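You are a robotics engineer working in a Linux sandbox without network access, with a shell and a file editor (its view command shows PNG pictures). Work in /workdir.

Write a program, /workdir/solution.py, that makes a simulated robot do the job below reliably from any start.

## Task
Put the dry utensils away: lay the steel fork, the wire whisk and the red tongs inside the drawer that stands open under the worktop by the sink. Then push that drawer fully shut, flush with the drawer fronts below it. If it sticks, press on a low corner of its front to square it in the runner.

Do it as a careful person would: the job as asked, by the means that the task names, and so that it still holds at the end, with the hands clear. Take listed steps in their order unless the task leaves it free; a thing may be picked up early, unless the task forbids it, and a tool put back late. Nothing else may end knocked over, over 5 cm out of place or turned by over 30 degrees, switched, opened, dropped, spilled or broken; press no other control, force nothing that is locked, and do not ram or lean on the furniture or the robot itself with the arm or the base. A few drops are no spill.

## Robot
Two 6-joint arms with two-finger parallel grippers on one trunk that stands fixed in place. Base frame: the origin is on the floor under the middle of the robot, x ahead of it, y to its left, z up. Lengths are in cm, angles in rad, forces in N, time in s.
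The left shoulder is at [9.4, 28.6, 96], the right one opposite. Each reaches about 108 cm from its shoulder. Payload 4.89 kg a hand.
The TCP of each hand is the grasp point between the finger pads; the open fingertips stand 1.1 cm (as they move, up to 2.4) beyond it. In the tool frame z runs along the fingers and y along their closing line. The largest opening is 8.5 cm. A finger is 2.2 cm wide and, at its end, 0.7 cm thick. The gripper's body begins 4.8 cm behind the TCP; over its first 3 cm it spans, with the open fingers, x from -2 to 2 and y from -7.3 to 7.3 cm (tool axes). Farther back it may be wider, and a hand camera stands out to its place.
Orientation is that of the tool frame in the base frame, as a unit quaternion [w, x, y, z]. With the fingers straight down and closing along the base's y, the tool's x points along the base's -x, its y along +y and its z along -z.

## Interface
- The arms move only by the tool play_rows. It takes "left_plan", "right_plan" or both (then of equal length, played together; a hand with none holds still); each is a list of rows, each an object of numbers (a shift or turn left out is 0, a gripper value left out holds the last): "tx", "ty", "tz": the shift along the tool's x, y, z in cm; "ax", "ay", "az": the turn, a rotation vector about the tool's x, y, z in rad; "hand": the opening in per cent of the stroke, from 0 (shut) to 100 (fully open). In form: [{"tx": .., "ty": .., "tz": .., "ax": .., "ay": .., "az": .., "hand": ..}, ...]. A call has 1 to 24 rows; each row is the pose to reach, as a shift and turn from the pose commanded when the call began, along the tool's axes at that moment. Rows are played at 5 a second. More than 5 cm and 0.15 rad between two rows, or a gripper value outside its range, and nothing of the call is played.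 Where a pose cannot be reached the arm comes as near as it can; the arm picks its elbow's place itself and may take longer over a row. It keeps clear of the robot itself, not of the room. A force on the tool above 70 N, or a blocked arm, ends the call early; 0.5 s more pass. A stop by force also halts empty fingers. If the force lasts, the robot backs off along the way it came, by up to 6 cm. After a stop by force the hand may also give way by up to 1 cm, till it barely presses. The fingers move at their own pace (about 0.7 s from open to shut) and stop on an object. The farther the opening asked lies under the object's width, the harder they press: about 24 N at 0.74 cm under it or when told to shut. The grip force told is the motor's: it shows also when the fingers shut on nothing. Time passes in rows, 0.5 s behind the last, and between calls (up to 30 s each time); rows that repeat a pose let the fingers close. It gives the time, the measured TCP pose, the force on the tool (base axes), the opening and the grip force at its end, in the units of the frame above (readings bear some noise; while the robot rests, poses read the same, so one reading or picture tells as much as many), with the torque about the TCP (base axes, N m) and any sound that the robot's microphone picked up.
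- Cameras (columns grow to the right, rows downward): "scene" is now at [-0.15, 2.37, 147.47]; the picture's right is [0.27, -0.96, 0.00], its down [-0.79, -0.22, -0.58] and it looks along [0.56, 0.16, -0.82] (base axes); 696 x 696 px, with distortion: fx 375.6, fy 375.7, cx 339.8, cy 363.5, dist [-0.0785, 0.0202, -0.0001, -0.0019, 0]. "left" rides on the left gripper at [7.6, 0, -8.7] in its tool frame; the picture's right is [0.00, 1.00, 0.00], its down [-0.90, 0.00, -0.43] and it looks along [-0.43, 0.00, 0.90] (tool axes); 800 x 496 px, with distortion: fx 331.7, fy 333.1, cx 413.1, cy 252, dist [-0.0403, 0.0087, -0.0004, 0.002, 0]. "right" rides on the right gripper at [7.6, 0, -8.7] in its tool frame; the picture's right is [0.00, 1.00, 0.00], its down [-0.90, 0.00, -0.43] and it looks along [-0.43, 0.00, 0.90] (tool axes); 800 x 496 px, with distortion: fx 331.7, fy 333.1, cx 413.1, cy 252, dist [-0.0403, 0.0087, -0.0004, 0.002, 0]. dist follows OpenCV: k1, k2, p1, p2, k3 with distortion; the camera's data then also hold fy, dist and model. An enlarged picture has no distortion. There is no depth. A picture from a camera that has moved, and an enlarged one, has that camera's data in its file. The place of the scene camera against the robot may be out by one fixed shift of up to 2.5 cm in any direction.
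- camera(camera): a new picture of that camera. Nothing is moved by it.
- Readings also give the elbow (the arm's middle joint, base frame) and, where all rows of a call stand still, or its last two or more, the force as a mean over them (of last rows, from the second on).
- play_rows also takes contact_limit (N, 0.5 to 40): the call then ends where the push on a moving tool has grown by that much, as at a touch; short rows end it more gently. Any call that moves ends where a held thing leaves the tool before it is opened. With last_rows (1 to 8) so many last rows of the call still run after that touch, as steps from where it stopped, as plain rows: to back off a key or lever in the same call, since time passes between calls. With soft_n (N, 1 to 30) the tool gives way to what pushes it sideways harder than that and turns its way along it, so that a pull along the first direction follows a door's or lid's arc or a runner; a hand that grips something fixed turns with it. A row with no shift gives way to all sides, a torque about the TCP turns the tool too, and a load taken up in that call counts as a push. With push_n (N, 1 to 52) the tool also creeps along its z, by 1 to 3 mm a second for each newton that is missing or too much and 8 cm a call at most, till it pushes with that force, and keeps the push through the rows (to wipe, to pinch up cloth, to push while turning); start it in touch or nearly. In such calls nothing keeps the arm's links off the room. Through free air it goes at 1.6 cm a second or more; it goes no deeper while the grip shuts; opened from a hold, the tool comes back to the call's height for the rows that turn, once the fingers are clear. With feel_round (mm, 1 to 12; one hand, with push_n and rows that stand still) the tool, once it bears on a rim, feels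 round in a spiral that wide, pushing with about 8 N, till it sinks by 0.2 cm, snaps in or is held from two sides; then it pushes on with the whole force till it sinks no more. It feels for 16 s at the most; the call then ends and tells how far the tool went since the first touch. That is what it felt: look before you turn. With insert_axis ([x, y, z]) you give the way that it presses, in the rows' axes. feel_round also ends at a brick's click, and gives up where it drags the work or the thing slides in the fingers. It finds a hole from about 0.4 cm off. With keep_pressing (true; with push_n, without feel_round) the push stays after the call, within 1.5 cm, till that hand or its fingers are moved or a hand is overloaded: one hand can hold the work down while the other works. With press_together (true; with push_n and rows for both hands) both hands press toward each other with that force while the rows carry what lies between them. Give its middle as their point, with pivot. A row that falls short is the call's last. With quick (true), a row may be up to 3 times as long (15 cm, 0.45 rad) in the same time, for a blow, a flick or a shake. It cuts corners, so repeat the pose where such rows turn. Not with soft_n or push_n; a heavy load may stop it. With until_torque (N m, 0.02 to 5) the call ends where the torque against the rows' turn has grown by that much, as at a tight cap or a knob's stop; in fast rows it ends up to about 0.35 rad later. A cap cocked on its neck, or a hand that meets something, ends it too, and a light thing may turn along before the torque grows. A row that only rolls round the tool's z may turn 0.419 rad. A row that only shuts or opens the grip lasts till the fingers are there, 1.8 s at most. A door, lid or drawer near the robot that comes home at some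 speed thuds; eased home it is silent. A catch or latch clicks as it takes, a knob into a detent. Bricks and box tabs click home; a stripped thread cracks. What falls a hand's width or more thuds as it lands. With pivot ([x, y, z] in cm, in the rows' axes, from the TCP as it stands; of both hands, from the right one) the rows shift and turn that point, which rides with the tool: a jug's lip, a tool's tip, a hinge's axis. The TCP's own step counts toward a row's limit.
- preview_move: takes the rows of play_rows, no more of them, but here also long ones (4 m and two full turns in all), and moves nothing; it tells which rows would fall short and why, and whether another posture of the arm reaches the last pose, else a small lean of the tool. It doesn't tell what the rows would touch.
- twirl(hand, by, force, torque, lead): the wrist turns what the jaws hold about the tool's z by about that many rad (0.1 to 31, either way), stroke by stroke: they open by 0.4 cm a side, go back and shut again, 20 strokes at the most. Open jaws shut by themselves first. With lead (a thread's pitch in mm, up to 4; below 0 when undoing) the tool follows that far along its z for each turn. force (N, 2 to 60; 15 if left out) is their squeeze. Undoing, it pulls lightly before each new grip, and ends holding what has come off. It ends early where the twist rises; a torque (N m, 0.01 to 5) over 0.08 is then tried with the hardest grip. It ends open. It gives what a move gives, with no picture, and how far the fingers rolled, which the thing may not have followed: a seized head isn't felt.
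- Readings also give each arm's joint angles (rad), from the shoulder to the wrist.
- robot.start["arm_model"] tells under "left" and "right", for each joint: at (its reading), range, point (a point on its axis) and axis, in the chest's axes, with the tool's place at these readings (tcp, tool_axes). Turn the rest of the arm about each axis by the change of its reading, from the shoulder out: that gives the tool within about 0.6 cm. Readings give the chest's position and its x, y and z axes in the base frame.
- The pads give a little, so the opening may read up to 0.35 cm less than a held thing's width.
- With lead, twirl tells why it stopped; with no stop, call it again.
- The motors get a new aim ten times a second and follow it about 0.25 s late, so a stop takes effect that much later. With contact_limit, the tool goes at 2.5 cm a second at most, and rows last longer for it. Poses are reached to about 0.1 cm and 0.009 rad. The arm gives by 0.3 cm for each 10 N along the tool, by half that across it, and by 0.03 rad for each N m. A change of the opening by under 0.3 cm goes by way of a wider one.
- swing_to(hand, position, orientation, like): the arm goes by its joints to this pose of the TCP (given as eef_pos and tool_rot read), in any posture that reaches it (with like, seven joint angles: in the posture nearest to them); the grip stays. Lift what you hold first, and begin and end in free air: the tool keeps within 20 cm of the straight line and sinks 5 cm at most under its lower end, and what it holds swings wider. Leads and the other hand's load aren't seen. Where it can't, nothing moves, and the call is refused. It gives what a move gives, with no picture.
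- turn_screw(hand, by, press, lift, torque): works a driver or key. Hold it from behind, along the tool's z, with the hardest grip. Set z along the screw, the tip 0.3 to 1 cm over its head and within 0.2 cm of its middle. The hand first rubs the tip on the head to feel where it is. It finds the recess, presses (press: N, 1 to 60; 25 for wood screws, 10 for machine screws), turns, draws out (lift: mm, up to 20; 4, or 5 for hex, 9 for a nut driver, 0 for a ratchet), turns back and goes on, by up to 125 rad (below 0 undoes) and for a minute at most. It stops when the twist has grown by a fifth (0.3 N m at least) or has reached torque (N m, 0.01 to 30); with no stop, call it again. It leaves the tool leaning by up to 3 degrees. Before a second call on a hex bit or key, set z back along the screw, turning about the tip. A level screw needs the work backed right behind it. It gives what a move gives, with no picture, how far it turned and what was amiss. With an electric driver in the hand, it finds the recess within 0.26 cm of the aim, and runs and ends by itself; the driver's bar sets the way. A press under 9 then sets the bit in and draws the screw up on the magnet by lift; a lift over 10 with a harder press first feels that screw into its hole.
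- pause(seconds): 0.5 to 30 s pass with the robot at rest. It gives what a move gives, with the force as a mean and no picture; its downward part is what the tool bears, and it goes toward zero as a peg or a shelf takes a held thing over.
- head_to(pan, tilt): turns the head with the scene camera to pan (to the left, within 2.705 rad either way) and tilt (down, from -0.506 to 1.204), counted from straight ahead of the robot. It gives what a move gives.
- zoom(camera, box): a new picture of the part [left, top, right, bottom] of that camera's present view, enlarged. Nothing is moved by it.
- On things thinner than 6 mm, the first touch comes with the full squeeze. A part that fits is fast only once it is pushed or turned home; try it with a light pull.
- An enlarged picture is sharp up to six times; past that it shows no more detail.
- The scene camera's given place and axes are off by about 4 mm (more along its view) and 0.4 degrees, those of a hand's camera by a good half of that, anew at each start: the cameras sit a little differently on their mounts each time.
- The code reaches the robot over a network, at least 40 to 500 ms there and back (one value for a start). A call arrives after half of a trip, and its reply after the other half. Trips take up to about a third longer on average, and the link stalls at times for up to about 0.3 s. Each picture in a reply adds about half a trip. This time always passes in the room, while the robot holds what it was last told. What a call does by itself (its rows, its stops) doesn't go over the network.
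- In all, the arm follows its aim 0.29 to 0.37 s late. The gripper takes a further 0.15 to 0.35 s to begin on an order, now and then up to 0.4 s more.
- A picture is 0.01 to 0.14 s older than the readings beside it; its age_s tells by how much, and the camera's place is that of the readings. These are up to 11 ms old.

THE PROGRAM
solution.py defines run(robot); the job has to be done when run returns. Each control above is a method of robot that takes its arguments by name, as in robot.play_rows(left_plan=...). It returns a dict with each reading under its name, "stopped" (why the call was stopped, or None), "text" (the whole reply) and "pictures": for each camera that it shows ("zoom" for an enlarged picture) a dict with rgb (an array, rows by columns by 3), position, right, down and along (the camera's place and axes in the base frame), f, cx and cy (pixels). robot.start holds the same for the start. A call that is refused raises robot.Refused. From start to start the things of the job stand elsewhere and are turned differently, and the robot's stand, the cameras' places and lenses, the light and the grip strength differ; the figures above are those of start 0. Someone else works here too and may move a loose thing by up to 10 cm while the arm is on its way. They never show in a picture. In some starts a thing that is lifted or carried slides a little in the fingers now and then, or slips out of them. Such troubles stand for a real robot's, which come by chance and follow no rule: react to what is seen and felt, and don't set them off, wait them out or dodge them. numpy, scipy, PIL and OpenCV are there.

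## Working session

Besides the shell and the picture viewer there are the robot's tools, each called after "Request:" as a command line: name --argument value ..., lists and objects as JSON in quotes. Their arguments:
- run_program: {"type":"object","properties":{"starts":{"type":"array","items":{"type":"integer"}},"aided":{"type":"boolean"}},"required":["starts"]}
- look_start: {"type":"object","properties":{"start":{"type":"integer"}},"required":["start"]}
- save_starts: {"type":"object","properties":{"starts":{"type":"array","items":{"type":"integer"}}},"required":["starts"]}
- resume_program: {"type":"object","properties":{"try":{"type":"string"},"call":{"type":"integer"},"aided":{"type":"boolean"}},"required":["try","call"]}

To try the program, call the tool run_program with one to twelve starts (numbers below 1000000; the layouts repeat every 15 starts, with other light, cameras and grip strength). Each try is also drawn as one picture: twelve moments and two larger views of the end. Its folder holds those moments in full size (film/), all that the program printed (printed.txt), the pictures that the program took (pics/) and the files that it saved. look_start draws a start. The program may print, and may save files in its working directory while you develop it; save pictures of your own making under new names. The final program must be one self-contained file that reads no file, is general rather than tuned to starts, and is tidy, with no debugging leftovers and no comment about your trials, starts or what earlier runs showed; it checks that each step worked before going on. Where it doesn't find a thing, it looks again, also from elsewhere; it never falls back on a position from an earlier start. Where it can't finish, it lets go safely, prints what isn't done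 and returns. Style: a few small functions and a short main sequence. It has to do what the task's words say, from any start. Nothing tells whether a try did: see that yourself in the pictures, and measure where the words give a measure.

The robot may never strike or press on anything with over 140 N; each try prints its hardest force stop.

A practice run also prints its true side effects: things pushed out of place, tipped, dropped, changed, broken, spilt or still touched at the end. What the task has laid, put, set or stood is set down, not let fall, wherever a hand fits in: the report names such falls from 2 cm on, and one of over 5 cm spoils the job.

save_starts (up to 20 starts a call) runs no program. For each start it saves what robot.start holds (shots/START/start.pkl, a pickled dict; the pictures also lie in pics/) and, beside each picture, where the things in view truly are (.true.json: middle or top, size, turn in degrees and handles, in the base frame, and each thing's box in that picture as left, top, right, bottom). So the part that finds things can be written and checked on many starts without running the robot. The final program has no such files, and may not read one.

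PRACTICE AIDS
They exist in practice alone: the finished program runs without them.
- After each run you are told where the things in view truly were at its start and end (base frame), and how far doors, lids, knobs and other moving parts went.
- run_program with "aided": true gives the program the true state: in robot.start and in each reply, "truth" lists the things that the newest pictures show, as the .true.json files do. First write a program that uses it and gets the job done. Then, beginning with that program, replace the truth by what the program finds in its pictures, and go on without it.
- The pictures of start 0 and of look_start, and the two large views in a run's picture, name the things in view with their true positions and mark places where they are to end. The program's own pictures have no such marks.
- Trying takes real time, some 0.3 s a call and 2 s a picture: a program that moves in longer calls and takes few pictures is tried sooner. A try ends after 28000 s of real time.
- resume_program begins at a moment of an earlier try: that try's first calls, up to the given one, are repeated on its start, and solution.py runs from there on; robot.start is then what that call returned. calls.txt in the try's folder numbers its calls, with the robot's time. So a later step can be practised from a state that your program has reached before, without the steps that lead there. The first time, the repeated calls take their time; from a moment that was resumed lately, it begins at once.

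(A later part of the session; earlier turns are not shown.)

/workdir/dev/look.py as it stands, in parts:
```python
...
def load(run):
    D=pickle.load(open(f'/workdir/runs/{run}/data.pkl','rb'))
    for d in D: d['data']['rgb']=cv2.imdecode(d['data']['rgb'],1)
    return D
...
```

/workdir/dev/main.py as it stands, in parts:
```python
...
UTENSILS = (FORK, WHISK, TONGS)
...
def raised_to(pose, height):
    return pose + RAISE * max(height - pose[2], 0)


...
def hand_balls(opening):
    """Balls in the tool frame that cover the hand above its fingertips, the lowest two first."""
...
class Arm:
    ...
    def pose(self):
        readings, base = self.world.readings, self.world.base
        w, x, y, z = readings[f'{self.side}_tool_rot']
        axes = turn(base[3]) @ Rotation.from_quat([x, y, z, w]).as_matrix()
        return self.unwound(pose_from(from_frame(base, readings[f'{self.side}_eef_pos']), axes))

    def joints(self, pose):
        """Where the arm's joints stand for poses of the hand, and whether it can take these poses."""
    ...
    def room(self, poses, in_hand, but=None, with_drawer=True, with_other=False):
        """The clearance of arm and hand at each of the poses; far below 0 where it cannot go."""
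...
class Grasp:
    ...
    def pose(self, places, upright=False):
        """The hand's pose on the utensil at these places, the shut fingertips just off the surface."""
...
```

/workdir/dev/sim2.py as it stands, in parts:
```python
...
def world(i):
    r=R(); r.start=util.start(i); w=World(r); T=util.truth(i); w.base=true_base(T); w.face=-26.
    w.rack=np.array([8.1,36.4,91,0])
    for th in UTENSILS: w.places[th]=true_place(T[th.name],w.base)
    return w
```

```bash
cd /workdir; sed -n 330,700p dev/main.py
```

```text
        edge = -(uu * u * u + 2 * uv * u * v + vv * v * v) / (total + 1e-9) * texture
        return np.float32([edge.real, edge.imag, texture, colour, np.ones_like(colour)]) * self.in_view(points)

    def scores(self, pattern, xs, ys, headings):
        """How well the pattern fits, from 0 to about 1, for each heading, y and x of its origin."""
        cell, every = xs[1] - xs[0], np.vstack(pattern)
        reach = int(np.linalg.norm(every[:, :2], axis=1).max() / cell) + 2
        x, y = np.meshgrid(*(v[0] + cell * np.arange(-reach, len(v) + reach) for v in (xs, ys)))
        heights, storey = np.unique(np.round(every[:, 2] / 0.4) * 0.4, return_inverse=True)
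        distance = np.linalg.norm(self.picture.eye - [xs.mean(), ys.mean(), self.z])
        features = cv2.GaussianBlur(self.features, (0, 0), max(0.37 * cell * self.picture.data['f'] / distance, 0.7))
        maps = np.array([self.maps(features, np.dstack([x, y, np.full_like(x, self.z + h)])) for h in heights])
        windows = sliding_window_view(maps, (len(ys), len(xs)), axis=(2, 3))
        in_part = np.repeat(np.eye(len(pattern)), [len(part) for part in pattern], 1)
        share = in_part * np.maximum(every[:, 4:], 0).sum(1)
        result = []
        for heading in headings:
            column, row, _ = np.round(every[:, :3] @ turn(heading).T / cell).astype(int).T + reach
            weights = np.hstack([every[:, 4:5] * level(2 * (every[:, 3] + heading))[:, :2], every[:, 5:]])
            fit = np.tensordot(np.float32(in_part[..., None] * weights), windows[storey, :4, row, column], 2)
            in_view = np.tensordot(np.float32(share / share.sum(1)[:, None]), windows[storey, 4, row, column], 1)
            result.append(np.exp(np.log(np.clip(fit / np.maximum(in_view, 0.7), 0, 1) + 0.05).mean(0)))
        return np.array(result)

    def match(self, pattern, area, headings=(-np.pi, np.pi), cell=0.5):
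        """The score and place of the pattern's best fit within the area."""
        step = 1.5 * cell / np.linalg.norm(np.vstack(pattern)[:, :2], axis=1).max()
        xs, ys, angles = np.arange(*area[:2], cell), np.arange(*area[2:4], cell), np.arange(*headings, 1.5 * step)
        coarse = self.scores(pattern, xs, ys, angles)
        peaks, near, fits = np.argwhere(coarse == maximum_filter(coarse, 5)), np.linspace(-2, 2, 13), []
        for k, row, column in peaks[np.argsort(-coarse[tuple(peaks.T)])[:5]]:
            x, y, angle = xs[column] + cell * near, ys[row] + cell * near, angles[k] + 0.75 * step * near[::2]
            fine = self.scores(pattern, x, y, angle)
            weight = np.maximum(fine - 0.96 * fine.max(), 0)
            angle, y, x = (np.average(v, weights=weight) for v in np.meshgrid(angle, y, x, indexing='ij'))
            fits.append((fine.max(), np.array([x, y, self.z, wrap(angle)])))
        return max(fits, key=lambda fit: fit[0])


# ---------------------------------------------------------------- the robot in the kitchen

class World:
    """The robot's newest readings and what has been seen of the kitchen, in the kitchen frame."""

    def __init__(self, robot):
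        self.robot, self.readings = robot, dict(robot.start)
        self.base = np.zeros(4)     # the place of the robot's base frame
        self.face = None            # the y of the drawer's face
        self.rack = None
        self.places = {}
        self.arms = [Arm(self, 'left'), Arm(self, 'right')]

    def call(self, control, **arguments):
        try:
            reply = getattr(self.robot, control)(**arguments)
        except self.robot.Refused as refusal:
            raise Trouble(f'{control} was refused: {refusal}') from refusal
        self.readings.update(reply)
        return reply

    def furniture(self, with_drawer):
        """Boxes to keep out of: worktop, cupboard, side wall, the back of the worktop, the tap, the drawer."""
        face = self.face
        fixed = [[-300, 300, 0, 99, WORKTOP_UNDERSIDE, WORKTOP], [-300, 300, OVERHANG, 99, 0, WORKTOP],
                 [WORKTOP_END, 300, -300, 300, 0, 300], [-300, 300, 46, 300, 0, 300], [-300, -62, 32, 99, 0, 131]]
        drawer = [[-FRONT_HALF, FRONT_HALF, face, face + FRONT_THICK, FRONT_LOW, FRONT_TOP],
                  [-BAR_HALF, BAR_HALF, face - BAR_STAND - 0.6, face, BAR_HEIGHT - 0.6, BAR_HEIGHT + 0.6],
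                  [-OUTER, OUTER, face, face + 3, FLOOR, RIM], [-OUTER, OUTER, face, 9, FRONT_LOW, FLOOR],
                  [-OUTER, -INNER, face, 9, FLOOR, RIM], [INNER, OUTER, face, 9, FLOOR, RIM]]
        return fixed + drawer if with_drawer else fixed

    def in_sight(self, points, eye, but):
        """Which points on the worktop or in the drawer nothing known hides from the eye."""
        def at_height(z):
            return points + (eye - points) * (z - points[..., 2:]) / (eye[2] - points[..., 2:])
        if points[..., 2].min() > RIM:
            shown = (at_height(WORKTOP)[..., 1] > 0.3) & (points[..., 0] < WORKTOP_END)
            for z in np.linspace(0, RACK_HEIGHT + 0.5, 4) if self.rack is not None else ():
                shown &= (abs(into_frame(self.rack, at_height(WORKTOP + z))) > [RACK_X + 0.5, RACK_Y + 0.5, 99]).any(-1)
        else:
            shown = ((at_height(WORKTOP)[..., 1] < 0) & (at_height(FRONT_TOP)[..., 1] > self.face + FRONT_THICK)
                     & (abs(at_height(RIM)[..., 0]) < INNER) & (abs(at_height(FLOOR)[..., 0]) < INNER - 1)
                     & (at_height(FLOOR)[..., 1] > self.face + 4))
        for thing, place in self.places.items():
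            if thing is not but and TONGS not in (thing, but):
                x, half, _ = np.transpose(thing.profile)
                local = into_frame(place, at_height(place[2] + 1.5))
                shown &= abs(local[..., 1]) > np.interp(local[..., 0], x, half + 0.7, left=-1, right=-1)
        return shown


class Arm:
    def __init__(self, world, side):
        self.world, self.side, self.inward = world, side, 1 if side == 'right' else -1
        self.mount = np.add(world.readings['chest position'], world.readings['arm_model'][side]['point'][0])
        self.camera, pose = Picture(world.readings['pictures'][side], world.base), self.pose()
        self.camera.eye = (self.camera.eye - pose[:3]) @ tool_axes(pose)     # from here on in the tool frame
        self.camera.axes = tool_axes(pose).T @ self.camera.axes

    @property
    def other(self):
        return next(arm for arm in self.world.arms if arm is not self)

    @property
    def opening(self):
        return self.world.readings[f'{self.side}_grip_width']

    def pose(self):
        readings, base = self.world.readings, self.world.base
        w, x, y, z = readings[f'{self.side}_tool_rot']
        axes = turn(base[3]) @ Rotation.from_quat([x, y, z, w]).as_matrix()
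        return self.unwound(pose_from(from_frame(base, readings[f'{self.side}_eef_pos']), axes))

    def joints(self, pose):
        """Where the arm's joints stand for poses of the hand, and whether it can take these poses."""
        axes, mount = tool_axes(pose), from_frame(self.world.base, self.mount)
        wrist = pose[..., :3] - HAND_LENGTH * axes[..., 2]
        x, y, _ = np.moveaxis(wrist - mount, -1, 0)
        bearing = np.arctan2(y, x) - self.inward * np.arcsin(np.minimum(WRIST_SIDE / np.hypot(x, y), 1))
        left = level(bearing + np.pi / 2)
        link = np.cross(axes[..., 2], left)
        forearm_end = wrist - WRIST_LINK * unit(link) - self.inward * WRIST_SIDE * left
        out, up = ((forearm_end - mount) * level(bearing)).sum(-1), forearm_end[..., 2] - mount[2]
        span = np.hypot(out, up)
        bend = np.arccos(np.minimum((span**2 + UPPER_ARM**2 - FOREARM**2) / (2 * span * UPPER_ARM), 1))
        rise = (np.arctan2(up, out) + bend)[..., None]
        elbow = mount + UPPER_ARM * (level(bearing) * np.cos(rise) + UP * np.sin(rise))
        twist = np.arctan2(-(link * axes[..., 1]).sum(-1), -(link * axes[..., 0]).sum(-1))
        able = ((span < UPPER_ARM + FOREARM - 0.8) & (span > 20) & (out > 3) & (np.abs(twist) < 2.92)
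                & (np.linalg.norm(link, axis=-1) > 0.4))
        yaw = self.world.base[3] + wrap(bearing - self.world.base[3]) + twist
        return dict(mount=mount, elbow=elbow, forearm_end=forearm_end, wrist=wrist, link=unit(link),
                    inward=self.inward * left, yaw=yaw, span=span, able=able)

    def unwound(self, pose):
        """The same pose, with its yaw counted within the wrist's range."""
        yaw = self.joints(pose)['yaw']
        return np.concatenate([pose[..., :5], (yaw + wrap(pose[..., 5] - yaw))[..., None]], -1)

    def balls(self, poses, in_hand):
        """Balls that cover the links, and the given balls of the tool frame, at each of the poses."""
        j = self.joints(poses)
        corner = j['forearm_end'] + WRIST_SIDE * j['inward']
        links = [(j['elbow'] + 14 * j['inward'], j['mount'] + 14 * j['inward'], 5, 7.0),
                 (j['elbow'], j['forearm_end'], 7, 5.5), (j['forearm_end'] - 2 * j['inward'], corner, 4, 5.0),
                 (corner - 2 * j['link'], j['wrist'], 3, 5.0)]
        hand = poses[:, None, :3] + in_hand[:, :3] @ tool_axes(poses).transpose(0, 2, 1)
        return np.hstack([with_radii(np.linspace(a, b, count, axis=1), radius) for a, b, count, radius in links]
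                         + [with_radii(hand, in_hand[:, 3])])

    def room(self, poses, in_hand, but=None, with_drawer=True, with_other=False):
        """The clearance of arm and hand at each of the poses; far below 0 where it cannot go."""
        world, able, room = self.world, self.joints(poses)['able'], np.full(len(poses), -99.0)
        if able.any():
            balls = self.balls(poses[able], in_hand)
            gaps = [gap_to_boxes(balls, world.furniture(with_drawer)), gap_to_boxes(balls, ROBOT_BODY, world.base) - 1]
            gaps += [gap_to_balls(balls, thing.balls(place)) + 0.5
                     for thing, place in world.places.items() if thing is not but and (with_drawer or place[2] > RIM)]
            if world.rack is not None:
                gaps.append(gap_to_boxes(balls, [[-RACK_X, RACK_X, -RACK_Y, RACK_Y, 0, RACK_HEIGHT]], world.rack))
            if with_other:
                other = self.other.balls(self.other.pose()[None], hand_balls(FULL_OPENING))[0]
                gaps.append(gap_to_balls(balls, other) - 3)
            room[able] = np.min(gaps, 0)
        return room

    def along(self, route, shift):
        """Poses on the straight lines between those of the route."""
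        route = self.unwound(np.array(route))
        return np.vstack([route[:1]] + [steps(a, b, shift, 0.06 * shift) for a, b in zip(route, route[1:])])

    def route_room(self, route, in_hand, **options):
        return self.room(self.along(route, 2.0), in_hand, **options)

    def go(self, goal, shift=4.0, **options):
        """Moves in a straight line, by that shift a row; gives the reason if it was stopped."""
        goal = self.unwound(goal)
        for _ in range(8):
            now = self.pose()
            poses, axes = steps(now, goal, shift, 0.03 * shift), tool_axes(now)
            moves = np.hstack([(poses[:, :3] - now[:3]) @ axes,
                               Rotation.from_matrix(axes.T @ tool_axes(poses)).as_rotvec()])
            rows = [dict(zip(('tx', 'ty', 'tz', 'ax', 'ay', 'az'), move.tolist())) for move in moves[:24]]
            stopped = self.world.call('play_rows', **{f'{self.side}_plan': rows}, **options)['stopped']
            if stopped or len(poses) <= 24:
                return stopped
        return 'it does not get there'

    def follow(self, *route, **options):
        for goal in route:
            stopped = self.go(goal, **options)
            if stopped or np.linalg.norm(self.pose()[:3] - goal[:3]) > 1.0:
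                raise Trouble(f'the {self.side} hand was held up: {stopped or "it fell short"}')

    def grip(self, opening):
        if abs(opening - self.opening) > 0.2:
            self.world.call('play_rows', **{f'{self.side}_plan': [{'hand': float(100 * opening / FULL_OPENING)}]})

    def route_to(self, goal):
        """Poses that lead the empty hand to the goal: straight, or raised and by a detour."""
        now, goal, routes = self.pose(), self.unwound(goal), [[goal]]
        for height in (108, 118, 130, 98):
            a, b = raised_to(now, height), raised_to(goal, height)
            detours = [np.array([x, y, height, 0, 0, (a[5] + b[5]) / 2]) for x in (-5, -25, -50) for y in (-5, -20)]
            routes += [[a, goal], [b, goal], [a, b, goal]] + [[a, detour, b, goal] for detour in detours]
        for margin, route in itertools.product((2.5, 1.0), routes):
            room = self.route_room([now] + route, hand_balls(self.opening), with_other=True)
            if room[-1] > 0 and room.min() > max(min(margin, room[0] - 0.5, room[-1] - 0.5), -50):
                return route
        raise Trouble(f'there is no clear way for the {self.side} hand')

    def make_way(self, poses):
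        """Takes this hand up to where it is in the least way of the other, which is to go through the poses."""
        hand, now, base = hand_balls(FULL_OPENING), self.pose(), self.world.base
        bearings = base[3] + self.inward * np.radians(np.arange(-30, 61, 10))
        rests = np.array([[*(from_frame(base, self.mount) + reach * level(bearing))[:2], height, 0, 0, bearing]
                          for reach in (24, 32, 40) for height in (128, 144) for bearing in bearings])
        rests = rests[self.room(rests, hand) > 2]
        gap = np.min([gap_to_balls(self.balls(rests, hand), balls) for balls in self.other.balls(poses, hand)], 0)
        distance = np.linalg.norm(rests[:, :3] - now[:3], axis=1)
        best = np.argmax(np.minimum(gap, 14) - 0.03 * distance)
        if distance[best] > 3:
            self.follow(*self.route_to(rests[best]))

    def travel(self, goal, *later):
        """Goes to the goal, after the other hand has made way for that and for the later poses."""
        self.other.make_way(self.along([self.pose(), goal, *later], 6.0))
        self.follow(*self.route_to(goal))

    def picture(self, of=None):
        """A picture by the hand's camera, enlarged to show these points if any are given."""
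        pose = self.pose()
        if of is None:
            data = self.world.call('camera', camera=self.side)['pictures'][self.side]
        else:
            pixels = self.camera.pixels((of - pose[:3]) @ tool_axes(pose))
            box = np.clip([pixels.min(0) - 15, pixels.max(0) + 15], 0, self.camera.clear.shape[::-1])
            data = self.world.call('zoom', camera=self.side, box=box.astype(int).ravel().tolist())['pictures']['zoom']
        return Picture(data, self.world.base, pose[:3] + hand_outlines(self.opening) @ tool_axes(pose).T)


# ---------------------------------------------------------------- looking

def plan_view(arm, corners, viewpoint):
    """The cost and pose for a picture that shows all the corners, clear of the fingers."""
    middle, camera = corners.mean(0), arm.camera
    away = np.arctan2(*(middle - from_frame(arm.world.base, arm.mount))[1::-1])
    lean, swing, yaw, distance = np.array(list(itertools.product(
        np.radians(np.arange(-10, 61, 10)), (0, -0.7, 0.7), np.radians([90, 65, 115, 40, 0]), np.arange(34, 75, 5)))).T
    poses = np.column_stack([np.tile(middle, (len(lean), 1)),
                             -lean[:, None] * level(away + swing + np.pi / 2)[:, :2], yaw])
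    axes = tool_axes(poses)
    sight = axes @ camera.axes @ unit(np.array([0, -0.27, 1]))
    poses[:, :3] -= distance[:, None] * sight + axes @ camera.eye
    across, down = np.moveaxis(camera.pixels((corners - poses[:, None, :3]) @ axes) / camera.clear.shape[::-1], -1, 0)
    usable = ((abs(across - 0.5) < 0.46) & (down > 0.04) & (down < 0.58)).all(1) & (poses[:, 2] > WORKTOP + 18)
    usable[usable] = arm.room(poses[usable], hand_balls(FULL_OPENING)) > 3
    aside = np.linalg.norm(distance[:, None] * sight[:, :2] + viewpoint, axis=1)
    cost = np.where(usable, distance + aside + 0.1 * np.linalg.norm(poses[:, :3] - arm.pose()[:3], axis=1), np.inf)
    return cost.min(), arm, poses[cost.argmin()]


def look_over(world, area, viewpoints=VIEWPOINTS):
    """Pictures of the area from one viewpoint after another, each by the hand that is best placed for it."""
    corners = np.array([[x, y, area[4]] for x in area[:2] for y in area[2:4]], float)
    for viewpoint in viewpoints:
        cost, arm, pose = min((plan_view(arm, corners, viewpoint) for arm in world.arms), key=lambda view: view[0])
        if np.isfinite(cost):
            try:
                arm.travel(pose)
                arm.grip(FULL_OPENING)
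                yield arm.picture(of=corners)
            except Trouble as trouble:
                print(f'Leaving out a view, because {trouble}.')


def fit_drawer(world, picture, area, headings, cell):
    """Sets the kitchen frame by the drawer and the worktop's edge, if the picture shows both."""
    score, place = Layer(picture, RIM).match(drawer_pattern(), area, headings, cell)
    base = np.array([*into_frame(place, world.base[:3])[:2], 0, world.base[3] - place[3]])
    turned = Picture(picture.data, base)
    ys = np.arange(12, 46, 0.2)
    edge = Layer(turned, RIM).scores(worktop_edge_pattern(), np.array([0, 0.2]), ys, [0])[0, :, 0]
    if min(score, edge.max()) > GOOD_FIT:
        world.face = -ys[edge.argmax()]
        world.base = base + [0, world.face, 0, 0]
    return min(score, edge.max()) > GOOD_FIT


def find_drawer(world):
    """Finds the drawer roughly with the head's camera, then exactly with a hand's."""
    for arm in world.arms:
        arm.go(raised_to(arm.pose(), 120))
    pan, tilt = world.readings['head pan, tilt']
    for aside, lower in ((0, 0), (-0.4, -0.15), (0.4, -0.15), (-0.8, 0), (0.8, 0)):
        if aside:
            world.call('head_to', pan=pan + aside, tilt=tilt + lower)
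        picture = Picture(world.call('camera', camera='scene')['pictures']['scene'], world.base)
        if fit_drawer(world, picture, (15, 110, -90, 90), (-2.8, -0.35), 1.2):
            break
    else:
        raise Trouble('the open drawer was not found')
    face = world.face
    for picture in look_over(world, (-FRONT_HALF - 1, FRONT_HALF + 1, face - 4, 5, FRONT_TOP)):
        if fit_drawer(world, picture, (-4, 4, face - 4, face + 4), (-0.05, 0.06), 0.4):
            return
    raise Trouble("the drawer was not found again by a hand's camera")


def find_rack(world):
    """Finds the dish rack, which hands must keep clear of and which hides things."""
    top = WORKTOP + RACK_HEIGHT - 0.3
    for picture in look_over(world, (-18, WORKTOP_END, 16, 56, top)):
        score, place = Layer(picture, top).match(rack_pattern(), (-15, 20, 25, 48), (-0.4, 0.4), 0.8)
        if score > GOOD_FIT:
            world.rack = np.array([*place[:2], WORKTOP, place[3]])
            return


def layer_for(world, picture, thing, z):
    return Layer(picture, z, thing is not TONGS, lambda points: world.in_sight(points, picture.eye, thing))


def find_again(world, picture, thing):
    """Notes the utensil's place, if the picture shows it near its last one."""
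    x, y, z, heading = last = world.places[thing]
    layer = layer_for(world, picture, thing, z)
    score, place = layer.match(layer.shown(PATTERNS[thing], last), (x - 12, x + 12, y - 12, y + 12),
                               (heading - 0.8, heading + 0.8))
    if score > FAIR_FIT:
        world.places[thing] = place
    return score > FAIR_FIT


def survey(world, wanted, drawer_first=False, viewpoints=VIEWPOINTS):
    """Looks over the worktop and the drawer, from one viewpoint after another, till these utensils are seen."""
    drawer = (-INNER, INNER, world.face + 3, 3, FLOOR)
    worktop = [(-18, 30, -2, 26, WORKTOP), (-54, -4, -2, 38, WORKTOP), (-38, 14, -2, 30, WORKTOP)]
    best = {thing: GOOD_FIT for thing in reversed(wanted)}      # the larger ones first: they hide the others
    world.places = {thing: place for thing, place in world.places.items() if thing not in wanted}
    for viewpoint in viewpoints:
        for area in [drawer] + worktop if drawer_first else worktop + [drawer]:
            for picture in look_over(world, area, [viewpoint]):
                for thing in reversed(UTENSILS):
                    if area is drawer and thing not in wanted and in_drawer(world, thing):
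                        find_again(world, picture, thing)
                for thing in [thing for thing in best if best[thing] < SURE_FIT]:
                    score, place = layer_for(world, picture, thing, area[4]).match(PATTERNS[thing], area)
                    if score > best[thing]:
                        best[thing], world.places[thing] = score, place
            if min(best.values()) > SURE_FIT:
                return
        if min(best.values()) > GOOD_FIT:
            return


def in_drawer(world, thing):
    return thing in world.places and world.places[thing][2] == FLOOR


# ---------------------------------------------------------------- planning a utensil's way

@dataclass
class Grasp:
    arm: Arm
    thing: Utensil
    place: np.ndarray   # where the utensil lay when the grasp was planned
    grip: float         # where along it the fingers take hold
    flip: float         # 0 or pi: the hand's yaw against the utensil's heading
    pitch: float        # the hand's lean along the utensil
    roll: float         # and across it
```

```bash
cd /workdir; sed -n 700,1040p dev/main.py
```

```text
    roll: float         # and across it
    spare: float        # how much wider than needed the fingers open

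    def __post_init__(self):
        width = 2 * self.thing.line([self.grip])[0, 1]
        self.shut, self.narrow = min(width, self.thing.squeezed), width + self.thing.play
        self.opening = self.narrow + self.spare

    def pose(self, places, upright=False):
        """The hand's pose on the utensil at these places, the shut fingertips just off the surface."""
        thing, heading = self.thing, places[..., 3]
        lean = (0 if upright else self.roll) * level(heading) + self.pitch * level(heading + np.pi / 2)
        pose = np.concatenate([places[..., :3] + self.grip * level(heading), lean[..., :2],
                               (heading + self.flip)[..., None]], -1)
        axes, height = tool_axes(pose), thing.line([self.grip])[0, 2]
        lift = 0.25 - (axes[..., 2, :] @ fingertips(self.shut).T).min(-1)
        return backed_off(pose + RAISE * height, ((lift - height) / -axes[..., 2, 2])[..., None])

    def awkwardness(self, failed):
        """Counts a leaning hand, a narrow or unbalanced hold, and likeness to grasps that failed at this place."""
        thing = self.thing
        likeness = sum(0.6 * sum([self.arm is old.arm and self.flip == old.flip, self.grip == old.grip,
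                                  self.spare == old.spare]) for old in failed if same_place(old.place, self.place))
        return (3 * abs(self.pitch) + thing.roll_cost * abs(self.roll) + 0.6 * abs(self.grip - thing.grips[0])
                + 0.36 * (not self.spare) + likeness)

    def load(self):
        """Balls in the tool frame for the hand with the utensil in it."""
        pose, balls = self.pose(np.zeros(4), upright=True), self.thing.balls(np.zeros(4))
        held = with_radii((balls[:, :3] - pose[:3]) @ tool_axes(pose), balls[:, 3])
        return np.vstack([hand_balls(self.shut), held])


def plan_laying(grasp):
    """The cost of the best place in the drawer for laying the utensil down with this grasp, and that place."""
    arm, thing, world = grasp.arm, grasp.thing, grasp.arm.world
    places = np.array([[x, y, FLOOR, heading] for x in range(-16, 17, 2) for y in np.arange(-6, world.face + 7, -1.0)
                       for heading in np.radians(np.arange(0, 360, 45))])
    poses, open_hand = grasp.pose(places, upright=True), hand_balls(grasp.narrow)
    room = np.full(len(places), 3.0)
    for other, place in world.places.items():
        if other is not thing:
            room = np.minimum(room, gap_to_balls(thing.balls(places), other.balls(place)) + 0.5)
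    for height, in_hand in [(5, grasp.load()), (11, grasp.load()), (0, open_hand[2:]), (5, open_hand), (19, open_hand)]:
        left = room > 0.3
        if left.any():
            room[left] = np.minimum(room[left], arm.room(poses[left] + RAISE * height, in_hand, but=thing))
    turning = abs(arm.unwound(poses)[:, 5] - arm.unwound(grasp.pose(grasp.place))[5])
    off_spot = np.linalg.norm((places[:, :2] - thing.spot) * [1, 5], axis=1)
    cost = 0.15 * off_spot + 0.15 * turning + 3 / np.maximum(room, 0.1)
    cost[room <= 0.3] = np.inf
    return cost.min(), places[cost.argmin()]


def plan_carry(grasp, start, goal):
    """The clearance and poses of a low way over the worktop and the drawer, turning early if there is room."""
    arm, load, ways = grasp.arm, grasp.load(), []
    start, goal = arm.unwound(start), arm.unwound(goal)
    tight = max(1.3 - arm.room(start[None] + RAISE * 5, load, but=grasp.thing)[0], 0)   # where it lies already
    crossings = [(x, y) for y in (5, 0, -6) for x in (*np.clip(start[0], (-14, -22), 14), goal[0])]
    for height, crossing, turned in itertools.product((5, 8, 12, 17), crossings, (1, 0.5, 0)):
        up, over = start + RAISE * height, raised_to(goal, start[2] + height)
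        edge = np.array([*crossing, *(up + turned * (over - up))[2:]])
        route = [up, edge, over, goal + RAISE * 4] if start[2] > RIM else [up, over, goal + RAISE * 4]
        poses = arm.along(route, 2.0)
        allowance = np.interp(np.linalg.norm(poses[:, :2] - start[:2], axis=1), (0, 6), (min(tight, 3), 0))
        room = (arm.room(poses, load, but=grasp.thing) + allowance).min()
        ways.append((min(room, 1.2) - 0.03 * height, room, route))
        if room > 1.2:
            break
    return max(ways, key=lambda way: way[0])[1:]


def plan_grasp(world, thing, failed):
    """The best way to take the utensil that lets it be carried and laid too, and its place in the drawer."""
    place, best, layings = world.places[thing], (np.inf, None, None), {}
    pitches, rolls = (np.radians(np.union1d(leans, np.negative(leans)))
                      for leans in ((0, 12, 25, 38, 50), (0, 6, 12, 18, 25, 35, 45)))
    grasps = [Grasp(arm, thing, place, *choice) for arm in world.arms
              for choice in itertools.product(thing.grips, (0, np.pi), pitches, rolls, (1.2, 0))]
    for cost, grasp in sorted(((grasp.awkwardness(failed), grasp) for grasp in grasps), key=lambda pair: pair[0]):
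        if cost + 1.5 > best[0]:
            break
        arm, pose = grasp.arm, grasp.pose(place)
        poses = np.array([backed_off(pose, by) for by in (0.3, 4, 9, 13)] + [pose + RAISE * 6])
        room = arm.room(poses, np.vstack([hand_balls(grasp.opening), hand_balls(grasp.shut)[:2]]), but=thing).min()
        if room < 0.2:
            continue
        key = (arm, grasp.grip, grasp.flip, grasp.pitch)
        if key not in layings:
            layings[key] = plan_laying(grasp)
        laying_cost, goal = layings[key]
        stretch, way = max(arm.joints(poses)['span'].max() - 78, 0), arm.unwound(pose) - arm.pose()
        cost += laying_cost + 0.5 / min(room, 1.2) + 0.3 * stretch + 0.01 * np.linalg.norm(way * [1, 1, 1, 0, 0, 10])
        if cost < best[0] and plan_carry(grasp, pose, grasp.pose(goal, upright=True))[0] > 0.6:
            best = (cost, grasp, goal)
    if best[1] is None:
        raise Trouble(f'no hand can take the {thing.name} from where it lies to the drawer')
    return best[1:]


# ---------------------------------------------------------------- putting a utensil away

def lies_still(grasp):
    """Looks once more: does the utensil lie where the hand expects it?"""
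    world, thing = grasp.arm.world, grasp.thing
    expected = world.places[thing]
    if not find_again(world, grasp.arm.picture(), thing):
        raise Trouble(f'the {thing.name} is not seen where it lay')
    return same_place(expected, world.places[thing])


def line_up(grasp, goal):
    """Brings the hand close over the utensil; tells whether that stayed where it was meanwhile."""
    arm, thing = grasp.arm, grasp.thing
    pose = grasp.pose(grasp.place)
    arm.travel(backed_off(pose, 13), pose, *plan_carry(grasp, pose, grasp.pose(goal, upright=True))[1])
    arm.grip(FULL_OPENING)
    if not lies_still(grasp):
        return False
    arm.grip(grasp.opening)
    arm.follow(backed_off(grasp.pose(arm.world.places[thing]), 5))
    if not lies_still(grasp):
        arm.follow(backed_off(arm.pose(), 8))
        return False
    return True


def take(grasp):
    """Feels for the surface beside the utensil and shuts the fingers on it."""
    arm, thing = grasp.arm, grasp.thing
    place = arm.world.places[thing]
    pose = grasp.pose(place)
    arm.follow(backed_off(pose, 3.5))
    touched = arm.go(backed_off(pose, -1.6), shift=0.5, contact_limit=4)
    now = arm.pose()
    tips_height = now[2] + (fingertips(grasp.opening) @ tool_axes(now)[2]).min() - place[2]
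    if tips_height > 0.8:
        raise Trouble(f'a finger met something beside the {thing.name}')
    pose = pose + RAISE * (max(tips_height, -0.5) if touched else 0)
    if pose[2] < now[2] + 0.15:
        arm.follow(now + RAISE * 0.15)
        arm.grip(grasp.narrow - 0.3)
    arm.follow(pose)
    if not lies_still(grasp):
        raise Trouble(f'the {thing.name} has moved between the fingers')
    arm.grip(0)
    if arm.opening < EMPTY_GRIP:
        raise Trouble(f'the fingers missed the {thing.name}')


def set_down(grasp, pose):
    """Lowers the utensil till it rests; lets it go if it has come down to about this pose."""
    arm = grasp.arm
    for limit in (5, 6):
        arm.go(pose - RAISE, shift=0.5, contact_limit=limit)
        if arm.pose()[2] < pose[2] + 0.6:
            break
    if arm.opening < EMPTY_GRIP or arm.pose()[2] > pose[2] + 2:
        raise Trouble(f'the {grasp.thing.name} did not come down in the hand')
    arm.follow(arm.pose() + RAISE * 0.1)
    arm.grip(grasp.narrow)


def lay(grasp, goal):
    """Carries the utensil to its place in the drawer; if it cannot be laid there, takes it back."""
    arm, start, pose = grasp.arm, grasp.arm.pose(), grasp.pose(goal, upright=True)
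    route, done = plan_carry(grasp, start, pose)[1], []
    try:
        for point in route:
            done.append(arm.pose())
            arm.follow(point, shift=2.5, **({'contact_limit': 8} if point is route[-1] else {}))
            if arm.opening < EMPTY_GRIP:
                raise Trouble(f'the {grasp.thing.name} slipped out')
        set_down(grasp, pose)
    except Trouble:
        arm.grip(0)
        if arm.opening > EMPTY_GRIP:
            arm.follow(*done[:0:-1], start + RAISE * 3, shift=2.5)
            set_down(grasp, start)
        raise
    arm.world.places[grasp.thing] = goal
    arm.follow(pose + RAISE * 19)
    arm.grip(FULL_OPENING)


def clear_hands(world):
    """Lowers whatever a hand still holds till it rests, lets it go, and lifts the hands."""
    for arm in world.arms:
        if EMPTY_GRIP < arm.opening and world.readings[f'{arm.side}_gripper_force'] > 4:
            arm.go(arm.pose() - RAISE * (arm.pose()[2] - FLOOR), shift=0.5, contact_limit=5)
            arm.grip(arm.opening + 3)
        arm.grip(max(arm.opening, 3))
        if arm.pose()[2] < WORKTOP + 10:
            arm.go(raised_to(arm.pose(), WORKTOP + 12))


def put_away(world, thing):
    """Lays the utensil in the drawer and sees that it lies there; after a mishap, looks for it and tries again."""
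    failed = []
    for _ in range(10):
        if thing not in world.places:
            return
        laid = False
        try:
            grasp, goal = plan_grasp(world, thing, failed)
        except Trouble as trouble:
            if not in_drawer(world, thing):
                del world.places[thing]     # it must not bar the way to a utensil that it lies on
            return print(f'Leaving it for now, because {trouble}.')
        try:
            if not line_up(grasp, goal):
                continue
            take(grasp)
            lay(grasp, goal)
            laid = True
            if find_again(world, grasp.arm.picture(), thing):
                return
        except Trouble as trouble:
            print(f'Looking again, because {trouble}.')
            failed.append(grasp)
            clear_hands(world)
        survey(world, [thing], laid, np.roll(VIEWPOINTS, len(failed) // 3, 0))
        if laid and in_drawer(world, thing):
            return


# ---------------------------------------------------------------- shutting the drawer

def push_pose(x, y, z, lean, swing, yaw):
    """The pose in which the shut fingertips, leaning toward the cupboard, touch a front at y."""
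    pose = np.array([x, y, z, *(lean * level(np.array(swing)))[:2], yaw + swing])
    tips = fingertips(0) @ tool_axes(pose).T
    pose[:3] -= [tips[:, 0].mean(), tips[:, 1].max(), tips[:, 2].mean()]
    return pose


def tips_at(arm):
    pose = arm.pose()
    return pose[1] + (fingertips(0) @ tool_axes(pose)[1]).max()


def plan_pushes(world, spots):
    """Arms and their poses, the best first, to push the drawer home at a spot (x, z) and feel the front below."""
    options, hand = [], hand_balls(0)
    ys = (world.face - 2, max(world.face - 1, -10), max(world.face - 1, OVERHANG - 1.5), OVERHANG)
    for arm, (rank, (x, z)), first, last, swing, yaw in itertools.product(
            world.arms, enumerate(spots), (0.3, 0.15, 0.8), (0.8, 1.05), (0, -0.45, 0.45, -0.9), (np.pi / 2, np.pi)):
        route = [push_pose(x, y, z, lean, swing, yaw) for y, lean in zip(ys, (first, last, last, last))]
        below = push_pose(x, OVERHANG, FRONT_LOW - 2.5, last, swing, yaw)
        way_back = [below - 2 * AHEAD, route[-1] - 2 * AHEAD, backed_off(route[-1], 12)]
        route = [backed_off(route[0], 10), *route, below]
        room = min(arm.route_room(route[:2], hand).min(),
                   arm.route_room(route[1:] + way_back, hand[4:], with_drawer=False).min())
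        if room > 0.5:
            options.append((0.3 * rank + abs(swing) + last + 0.1 * yaw + 2 / min(room, 2), arm, route))
    return [option[1:] for option in sorted(options, key=lambda option: option[0])]


def get_ready_to_push(world, spots):
    for arm, route in plan_pushes(world, spots):
        with contextlib.suppress(Trouble):
            arm.travel(*route)
            arm.grip(0)
            return arm, route[1:]
    raise Trouble('no hand can push on that part of the drawer')


def touch(arm, pose):
    """Feels lightly for a front at about this pose; gives its y."""
    arm.follow(pose - 2 * AHEAD)
    arm.go(pose + 1.5 * AHEAD, shift=0.2, contact_limit=3)
    y = tips_at(arm)
    arm.follow(pose - 2 * AHEAD)
    return y


def push(world, spots, force):
    """Pushes the drawer till it stops; gives how far its front then stands proud of the one below."""
    arm, (start, midway, nearly, home, below) = get_ready_to_push(world, spots)
    try:
        arm.follow(start, shift=2)
        for pose, shift in ((midway, 1), (nearly, 1), (home + 2 * AHEAD, 0.2)):
            if arm.go(pose, shift=shift, contact_limit=force):
                break
        world.face = min(tips_at(arm), OVERHANG)
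        if world.face < OVERHANG - 1.2:
            return OVERHANG - world.face
        front, lower_front = touch(arm, home), touch(arm, below)
        arm.follow(home - 2 * AHEAD)
        return lower_front - front
    finally:
        arm.go(backed_off(arm.pose(), 10))


def shut_drawer(world):
    """Pushes beside the handle; if the drawer sticks, presses on its low corners in turn."""
    middle = [(x, z) for x in (-13, 13, -18, -23) for z in (80, 83)]
    left, right = ([(side * x, FRONT_LOW + z) for z in (2, 4) for x in (27, 24, 20)] for side in (-1, 1))
    for spots, force in ((middle, 20), (left, 30), (right, 30), (middle, 30), (left, 40), (right, 40), (middle, 40)):
        try:
            if push(world, spots, force) < 0.25:
                return True
        except Trouble as trouble:
            print(f'Trying another push, because {trouble}.')
    return False


def run(robot):
    world, shut = World(robot), False
    try:
        find_drawer(world)
        find_rack(world)
        for viewpoints in (VIEWPOINTS, VIEWPOINTS[::-1]):
            left = [thing for thing in UTENSILS if not in_drawer(world, thing)]
            if left:
                survey(world, left, viewpoints=viewpoints)
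            for thing in left:
                put_away(world, thing)
        if all(in_drawer(world, thing) for thing in UTENSILS):
            shut = shut_drawer(world)
    except Trouble as trouble:
        print(f'Stopped, because {trouble}.')
        clear_hands(world)
    for thing in UTENSILS:
        if not in_drawer(world, thing):
            print(f'Not done: the {thing.name} is not in the drawer.')
    print('The drawer is shut.' if shut else 'Not done: the drawer is not shut.')
```

```bash
cd /workdir; ls runs | tail -30; cat dev/wrap.py; cat dev/sol_wrap.py; cat dev/sim2.py; cat runs/020_start114/printed.txt | head -60
```

```text
018_start75
018_start76
018_start77
018_start78
018_start79
018_start80
018_start81
018_start82
018_start83
018_start84
018_start88
018_start89
019_start100
019_start101
019_start102
019_start104
019_start112
019_start127
019_start90
019_start91
019_start92
019_start96
019_start97
019_start99
020_start105
020_start107
020_start108
020_start114
020_start115
020_start118
"""dev wrapper: logs scores against the truth; the control never uses the truth"""
import sys,pickle,time,numpy as np
import main
from main import *
np.set_printoptions(suppress=True,linewidth=200,precision=1)
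LOG=open('log.txt','w'); DATA=[]; S={'truth':{}, 'n':0}
def log(*a): print(*a,file=LOG,flush=True)
def true_place(t,base):
    p=from_frame(base,np.array(t['centre'],float)); h=np.radians(t['yaw'])+base[3]
    if t['name']=='tongs': p=p-1.5*level(np.array(h+np.pi/2))
    return np.array([p[0],p[1],p[2],wrap(h)])
def true_base(T):
    d=T['top sink drawer']; yaw=np.radians(T['top sink drawer inside']['yaw'])
    o=np.array([*d['handles'][0][:2],0])+level(np.array(yaw+np.pi/2))*(d['now']-.2)
    return np.array([*(turn(-yaw)@-o),-yaw])
_call=World.call
def call(self,control,**a):
    S['w']=self
    r=_call(self,control,**a); S['n']+=1
    if r.get('pictures'):
        S['truth']={t['name']:t for t in r.get('truth',[]) or []}
        if 'base' not in S and 'top sink drawer' in S['truth'] and 'top sink drawer inside' in S['truth']: S['base']=true_base(S['truth'])
        for k,p in r['pictures'].items(): log(S['n'],'t=%.0f'%self.readings['clock'],control,a.get('camera'),'eye',from_frame(self.base,p['position']))
    short=[l for l in r['text'].split('\n') if 'out of reach' in l]
    if short: log(S['n'],'SHORT',short[0][:200])
    heard=[l for l in r['text'].split('\n') if 'heard' in l]
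    if r.get('stopped') or heard: log(S['n'],'t=%.0f'%self.readings['clock'],'  stop:',str(r.get('stopped')).replace('the force on the tool changed by as much as was asked','TOUCH').split(';')[0][11:80],heard,[x.pose() for x in self.arms if x.side+'_plan' in a])
    return r
World.call=call
_match=Layer.match
def match(self,pattern,area,*a,**k):
    t0=time.process_time(); s,p=_match(self,pattern,area,*a,**k)
    name=getattr(self,'name','other'); err=''
    w=S['w']
    if name in S['truth']:
        tp=true_place(S['truth'][name],w.base); d=into_frame(tp,p[:3])
        err='true %s err %.1f %.1f %.0fdeg'%(tp[:3],d[0],d[1],np.degrees(wrap(p[3]-tp[3])))
    log('    match',name,'%.2f'%s,p[:3],round(np.degrees(p[3])),err,'%.1fs'%(time.process_time()-t0))
    return s,p
Layer.match=match
_lf=main.layer_for
def layer_for(w,p,t,z):
    L=_lf(w,p,t,z); L.name=t.name; return L
main.layer_for=layer_for
_pic=Arm.picture
def picture(self,of=None):
    p=_pic(self,of); w=self.world
    DATA.append(dict(n=S['n'],data={k:v for k,v in p.data.items()},clear=np.packbits(p.clear>0),base=w.base.copy(),face=w.face,rack=w.rack,truth=S['truth'],places={t.name:v for t,v in w.places.items()},pose=self.pose(),opening=self.opening,side=self.side))
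    return p
Arm.picture=picture
def logged(name,show=lambda r:''):
    f=getattr(main,name)
    def g(*a,**k):
        log(S['n'],'>',name,*[x.name for x in a if isinstance(x,Utensil)])
        try: r=f(*a,**k)
        except Trouble as t: log(S['n'],'<',name,'TROUBLE',t); raise
        log(S['n'],'<',name,show(r)); return r
    setattr(main,name,g)
logged('find_drawer',lambda r:'base %s face %.1f true %s'%(S['w'].base*[1,1,1,57.3],S['w'].face,S.get('base',np.zeros(4))*[1,1,1,57.3]))
logged('fit_drawer',str)
logged('plan_grasp',lambda r:'%s at %.1f flip %.0f pitch %.0f roll %.0f o%.1f goal %s'%(r[0].arm.side,r[0].grip,r[0].flip,np.degrees(r[0].pitch),np.degrees(r[0].roll),r[0].opening,r[1]*[1,1,1,57.3]))
logged('get_ready_to_push',lambda r:'%s %s'%(r[0].side,r[1][0]))
logged('take',lambda r:str([round(a.opening,2) for a in S['w'].arms]))
for n in ('lay','survey','clear_hands'): logged(n)
for n in ('push','touch'): logged(n,lambda r:'%.2f'%r)
def run(robot):
    try: main.run(robot)
    finally:
        log('end',S['n'],S['w'].readings['clock'])
        for d in DATA: d['data']['rgb']=cv2.imencode('.png',d['data']['rgb'])[1]
        pickle.dump(DATA,open('data.pkl','wb'))
import sys; sys.path.insert(0,'/workdir/dev')
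from wrap import run
import sys,time,util,numpy as np
from main import *
np.set_printoptions(suppress=True,linewidth=200,precision=2)
class R: pass
def true_place(t,base):
    p=from_frame(base,np.array(t['centre'],float)); h=np.radians(t['yaw'])+base[3]
    if t['name']=='tongs': p=p-1.5*level(np.array(h+np.pi/2))
    return np.array([p[0],p[1],WORKTOP if p[2]>88 else FLOOR,wrap(h)])
def true_base(T):
    d=T['top sink drawer']; yaw=np.radians(T['top sink drawer inside']['yaw'])
    o=np.array([*d['handles'][0][:2],0])+level(np.array(yaw+np.pi/2))*(d['now']-.2)
    return np.array([*(turn(-yaw)@-o),-yaw])
def world(i):
    r=R(); r.start=util.start(i); w=World(r); T=util.truth(i); w.base=true_base(T); w.face=-26.
    w.rack=np.array([8.1,36.4,91,0])
    for th in UTENSILS: w.places[th]=true_place(T[th.name],w.base)
    return w
Looking again, because the fork has moved between the fingers.
Looking again, because forced drop.
Looking again, because there is no clear way for the left hand.
Leaving out a view, because there is no clear way for the left hand.
Leaving out a view, because there is no clear way for the left hand.
Leaving out a view, because there is no clear way for the left hand.
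Leaving out a view, because there is no clear way for the left hand.
Leaving out a view, because there is no clear way for the left hand.
Leaving out a view, because there is no clear way for the left hand.
Leaving out a view, because there is no clear way for the left hand.
Leaving out a view, because there is no clear way for the left hand.
Leaving out a view, because there is no clear way for the left hand.
Leaving out a view, because there is no clear way for the left hand.
Leaving out a view, because there is no clear way for the left hand.
Leaving out a view, because there is no clear way for the left hand.
Leaving out a view, because there is no clear way for the left hand.
Leaving out a view, because there is no clear way for the left hand.
Leaving out a view, because there is no clear way for the left hand.
Leaving out a view, because there is no clear way for the left hand.
Leaving out a view, because there is no clear way for the left hand.
Leaving out a view, because there is no clear way for the left hand.
Leaving out a view, because there is no clear way for the left hand.
Leaving out a view, because there is no clear way for the left hand.
Leaving out a view, because there is no clear way for the left hand.
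Leaving out a view, because there is no clear way for the left hand.
Leaving out a view, because there is no clear way for the left hand.
Leaving out a view, because there is no clear way for the left hand.
Not done: the tongs is not in the drawer.
Not done: the drawer is not shut.
```

```bash
cd /workdir; cat runs/020_start114/log.txt | cut -c1-220 | tail -80; cat dev/digest.py; cat dev/look.py
```

```text
13 > plan_grasp fork
13 < plan_grasp left at -1.3 flip 0 pitch 0 roll 0 o3.2 goal [-14.  -12.   76.8 135. ]
15 t=28 camera left eye [-24.5  21.1 115. ]
    match fork 0.97 [-33.8  21.8  91. ] 172 true [-33.5  21.5  92.1] err 0.3 -0.3 -1deg 0.3s
18 t=32 camera left eye [-25.2  20.7 107.2]
    match fork 1.01 [-33.8  21.7  91. ] 173 true [-33.4  21.6  92.1] err 0.4 -0.1 -0deg 0.3s
18 > take
20 t=36   stop: row 11 (left hand): TOUCH [] [array([-32.4,  21.4,  93.3,  -0. ,  -0. ,   3. ])]
22 t=37 camera left eye [-25.   20.7 102.3]
    match fork 0.56 [-32.3  13.2  91. ] -164 true [-24.4  20.3  92.1] err 7.0 8.0 22deg 0.2s
22 < take TROUBLE the fork has moved between the fingers
22 > clear_hands
23 < clear_hands 
23 > survey
26 t=44 zoom left eye [ -7.7  -0.9 130.7]
    match fork 0.46 [-18.5  18.8  91. ] -15 true [-24.4  20.3  92.1] err -6.0 0.7 172deg 0.5s
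28 t=48 zoom left eye [-39.    8.3 148.3]
    match fork 0.90 [-23.9  20.5  91. ] 173 true [-24.4  20.3  92.1] err -0.4 -0.2 -0deg 0.6s
28 < survey 
28 > plan_grasp fork
28 < plan_grasp left at -1.3 flip 3 pitch 0 roll 0 o3.2 goal [-14.  -12.   76.8 135. ]
30 t=54 camera left eye [-30.4  21.3 115.3]
    match fork 0.90 [-24.6  20.3  91. ] 173 true [-24.4  20.3  92.1] err 0.2 0.1 -0deg 0.3s
33 t=57 camera left eye [-30.7  20.9 107.2]
    match fork 0.90 [-24.4  20.3  91. ] 173 true [-24.4  20.3  92.1] err 0.1 0.0 0deg 0.2s
33 > take
35 t=61   stop: row 11 (left hand): TOUCH [] [array([-23.1,  20.2,  93.3,  -0. ,   0. ,  -0.1])]
37 t=62 camera left eye [-30.7  21.  102.2]
    match fork 0.93 [-24.6  20.3  91. ] 173 true [-24.4  20.3  92.1] err 0.2 0.1 0deg 0.2s
38 < take [0.87, 8.52]
40 TROUBLE forced drop fork [-20.   15.1  98.7   0.    0.   -0.3]
43 > clear_hands
45 < clear_hands 
45 > survey
48 t=80 zoom left eye [ -7.9  -0.7 130.7]
    match fork 0.38 [-16.3  15.7  91. ] -173 true [-21.1  15.8  93.9] err -4.7 -1.0 21deg 0.5s
50 t=83 zoom left eye [-39.2   8.2 148.5]
    match fork 0.87 [-19.8  16.   91. ] 169 true [-21.1  15.8  93.9] err -1.2 -0.5 3deg 0.6s
50 < survey 
50 > plan_grasp fork
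50 < plan_grasp left at -6.5 flip 0 pitch 25 roll 0 o3.4 goal [-14.  -12.   76.8 135. ]
52 t=95 camera left eye [-16.5  15.4 116.5]
    match fork 0.91 [-21.2  15.9  91. ] 166 true [-21.1  15.8  93.9] err 0.1 -0.1 0deg 0.2s
55 t=98 camera left eye [-14.8  14.3 109.4]
    match fork 0.90 [-21.4  15.9  91. ] 168 true [-21.1  15.8  93.9] err 0.2 -0.0 2deg 0.2s
55 > take
57 t=102   stop: row 11 (left hand): TOUCH [] [array([-15.9,  14.7,  93.6,  -0.1,  -0.4,   2.9])]
59 t=103 camera left eye [-12.9  14.1 104.9]
    match fork 0.79 [-21.7  15.9  91. ] 165 true [-21.1  15.8  93.9] err 0.6 -0.0 -1deg 0.2s
60 < take [1.01, 8.52]
60 > lay
65 t=121   stop: row 11 (left hand): TOUCH [] [array([-10.2, -15.8,  79.4,  -0.3,  -0.3,   2.4])]
69 < lay 
70 t=127 camera left eye [ -8.  -18.3 109.8]
    match fork 0.93 [-13.3 -12.2  76.8] 136 true [-13.5 -12.5  77.8] err 0.1 -0.3 1deg 0.2s
70 > plan_grasp whisk
70 < plan_grasp left at -4.0 flip 3 pitch -12 roll 0 o5.2 goal [  8.  -14.   76.8   0. ]
72 t=133 camera left eye [  5.3   3.9 116.4]
    match whisk 0.80 [ 6.3  4.2 91. ] -10 true [ 6.8  3.9 93.7] err -0.5 0.1 0deg 0.3s
75 t=136 camera left eye [  6.5   4.1 109. ]
    match whisk 0.89 [ 6.7  4.2 91. ] -8 true [ 6.8  3.9 93.7] err -0.1 0.2 2deg 0.3s
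75 > take
77 t=140   stop: row 10 (left hand): TOUCH [] [array([ 2.6,  4.8, 93.2, -0. , -0.2,  3. ])]
79 t=141 camera left eye [  7.9   4.  103.9]
    match whisk 0.93 [ 6.   4.2 91. ] -10 true [ 6.8  3.9 93.7] err -0.8 0.2 0deg 0.1s
80 < take [2.0, 8.52]
80 > lay
85 t=158   stop: row 10 (left hand): TOUCH [] [array([  3.7, -13.9,  79.6,   0. ,  -0.2,   3.1])]
89 < lay 
90 t=164 camera left eye [  9.3 -14.1 108.7]
    match whisk 0.94 [  7.8 -13.5  76.8] 0 true [  8.  -13.7  79.4] err -0.3 0.3 1deg 0.3s
90 > plan_grasp tongs
90 < plan_grasp left at -1.0 flip 0 pitch 12 roll 0 o7.0 goal [  4.   -9.   76.8 180. ]
90 > clear_hands
91 < clear_hands 
91 > survey
91 < survey 
91 > survey
91 < survey 
end 91 172.2
import sys,glob,re
for f in sorted(glob.glob('/workdir/runs/'+sys.argv[1]+'/log.txt')):
    L=open(f).read().split('\n'); out=[]
    for l in L:
        m=re.match(r'\s+match (\w+) ([\d.]+) .*?(?:err (\S+) (\S+) (\S+)deg)? [\d.]+s',l)
        if m:
            n,s=m[1],float(m[2]); ok=m[3] and abs(float(m[3]))<2.5 and abs(float(m[4]))<1.2 and abs(float(m[5]))<12
            if n=='other': out.append('%.2f'%s)
            elif ok: out.append(n[0]+'%.2f'%s if s<.72 else n[0])
            elif s>.5: out.append('!%s%.2f'%(n[0],s)+('' if m[3] else '?'))
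        elif 'TROUBLE' in l or 'SHORT' in l: out.append('\n   ['+l[:110]+']')
        elif '< plan_grasp' in l: out.append('<'+re.sub(r'\s+',' ',l.split('plan_grasp ')[1]).replace('pitch ','p').replace('roll ','r').replace('flip ','f').split(' goal')[0]+'>')
        elif '< push' in l or l.startswith('end'): out.append(l.split('< ')[-1])
        elif 'heard' in l and 'click' not in l: out.append('('+l.split()[0]+' '+re.search(r"heard: ([^']*)",l)[1]+')')
        elif 'stop:' in l and 'TOUCH' not in l and 'None' not in l and 'click' not in l: out.append('{'+l[:80]+'}')
    print(f.split('/')[3],' '.join(out))
import sys,pickle,numpy as np,cv2,util
from main import *
def load(run):
    D=pickle.load(open(f'/workdir/runs/{run}/data.pkl','rb'))
    for d in D: d['data']['rgb']=cv2.imdecode(d['data']['rgb'],1)
    return D
def pic(d):
    return Picture(d['data'],d['base'],d['pose'][:3]+hand_outlines(d['opening'])@tool_axes(d['pose']).T)
def wld(d):
    w=World.__new__(World); w.base=d['base']; w.face=d['face']; w.rack=d['rack']; w.places={t:d['places'][t.name] for t in UTENSILS if t.name in d['places']}; return w
def draw(d):
    p=pic(d); im=p.rgb.copy(); im[p.clear==0]=im[p.clear==0]//2+np.uint8([0,0,100])
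    for t,pl in wld(d).places.items():
        for q in p.pixels(from_frame(pl,np.vstack(PATTERNS[t])[:,:3])): cv2.circle(im,(int(q[0]),int(q[1])),1,(0,255,0),-1)
    cv2.putText(im,str(d['n']),(5,20),0,.7,(255,255,0),2)
    return im
if __name__=='__main__':
    ims=[]
    for a in sys.argv[1:]:
        run,ns=a.split(':'); D=load(run)
        ims+=[draw(d) for d in D if str(d['n']) in ns.split(',')]
    util.sheet(ims,2,'/tmp/o.png')
```

```bash
cd /workdir/dev; export OMP_NUM_THREADS=1 OPENBLAS_NUM_THREADS=1; cat > t19.py <<'E'
from sim2 import *
import look
D=look.load('020_start114'); d=D[-1]
w=world(9); w.base=d['base']; w.face=d['face']; w.rack=d['rack']; w.places={t:d['places'][t.name] for t in UTENSILS if t.name in d['places']}
print(w.base,w.places.values(),d['pose'])
L,R=w.arms
L.pose=lambda: d['pose']
print('right',R.pose())
j=L.joints(d['pose']); print({k:j[k] for k in ('span','able','yaw','mount')})
print(L.room(d['pose'][None],hand_balls(8.5)))
for h in (98,108,118,130):
    p=raised_to(d['pose'],h); j=L.joints(p); print(h,j['span'],j['able'],L.room(p[None],hand_balls(8.5)))
E
python3 t19.py; grep -n "" ../runs/020_start114/calls.txt | tail -8 | cut -c1-300
```

```text
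[-58.87 -53.63   0.     0.79] dict_values([array([-13.34, -12.18,  76.8 ,   2.37]), array([  8. , -14. ,  76.8,   0. ]), array([-28.85,  11.54,  91.  ,  -2.73])]) [  3.7  -14.08  98.64   0.    -0.21   3.14]
right [ -0.2  -32.61 103.62   0.    -0.     0.79]
{'span': np.float64(76.26756162757826), 'able': np.False_, 'yaw': np.float64(3.1484861773027957), 'mount': array([-84.36, -19.72,  96.  ])}
[-99.]
98 76.26756162757826 False [-99.]
108 79.73888033274915 False [-99.]
118 84.44208693168741 False [-99.]
130 91.21994549312365 False [-99.]
84:84 155.3 s play_rows
85:85 158.0 s play_rows
86:86 159.1 s play_rows
87:87 160.5 s play_rows
88:88 162.4 s play_rows
89:89 164.0 s play_rows
90:90 164.1 s camera
91:91 172.2 s play_rows
```

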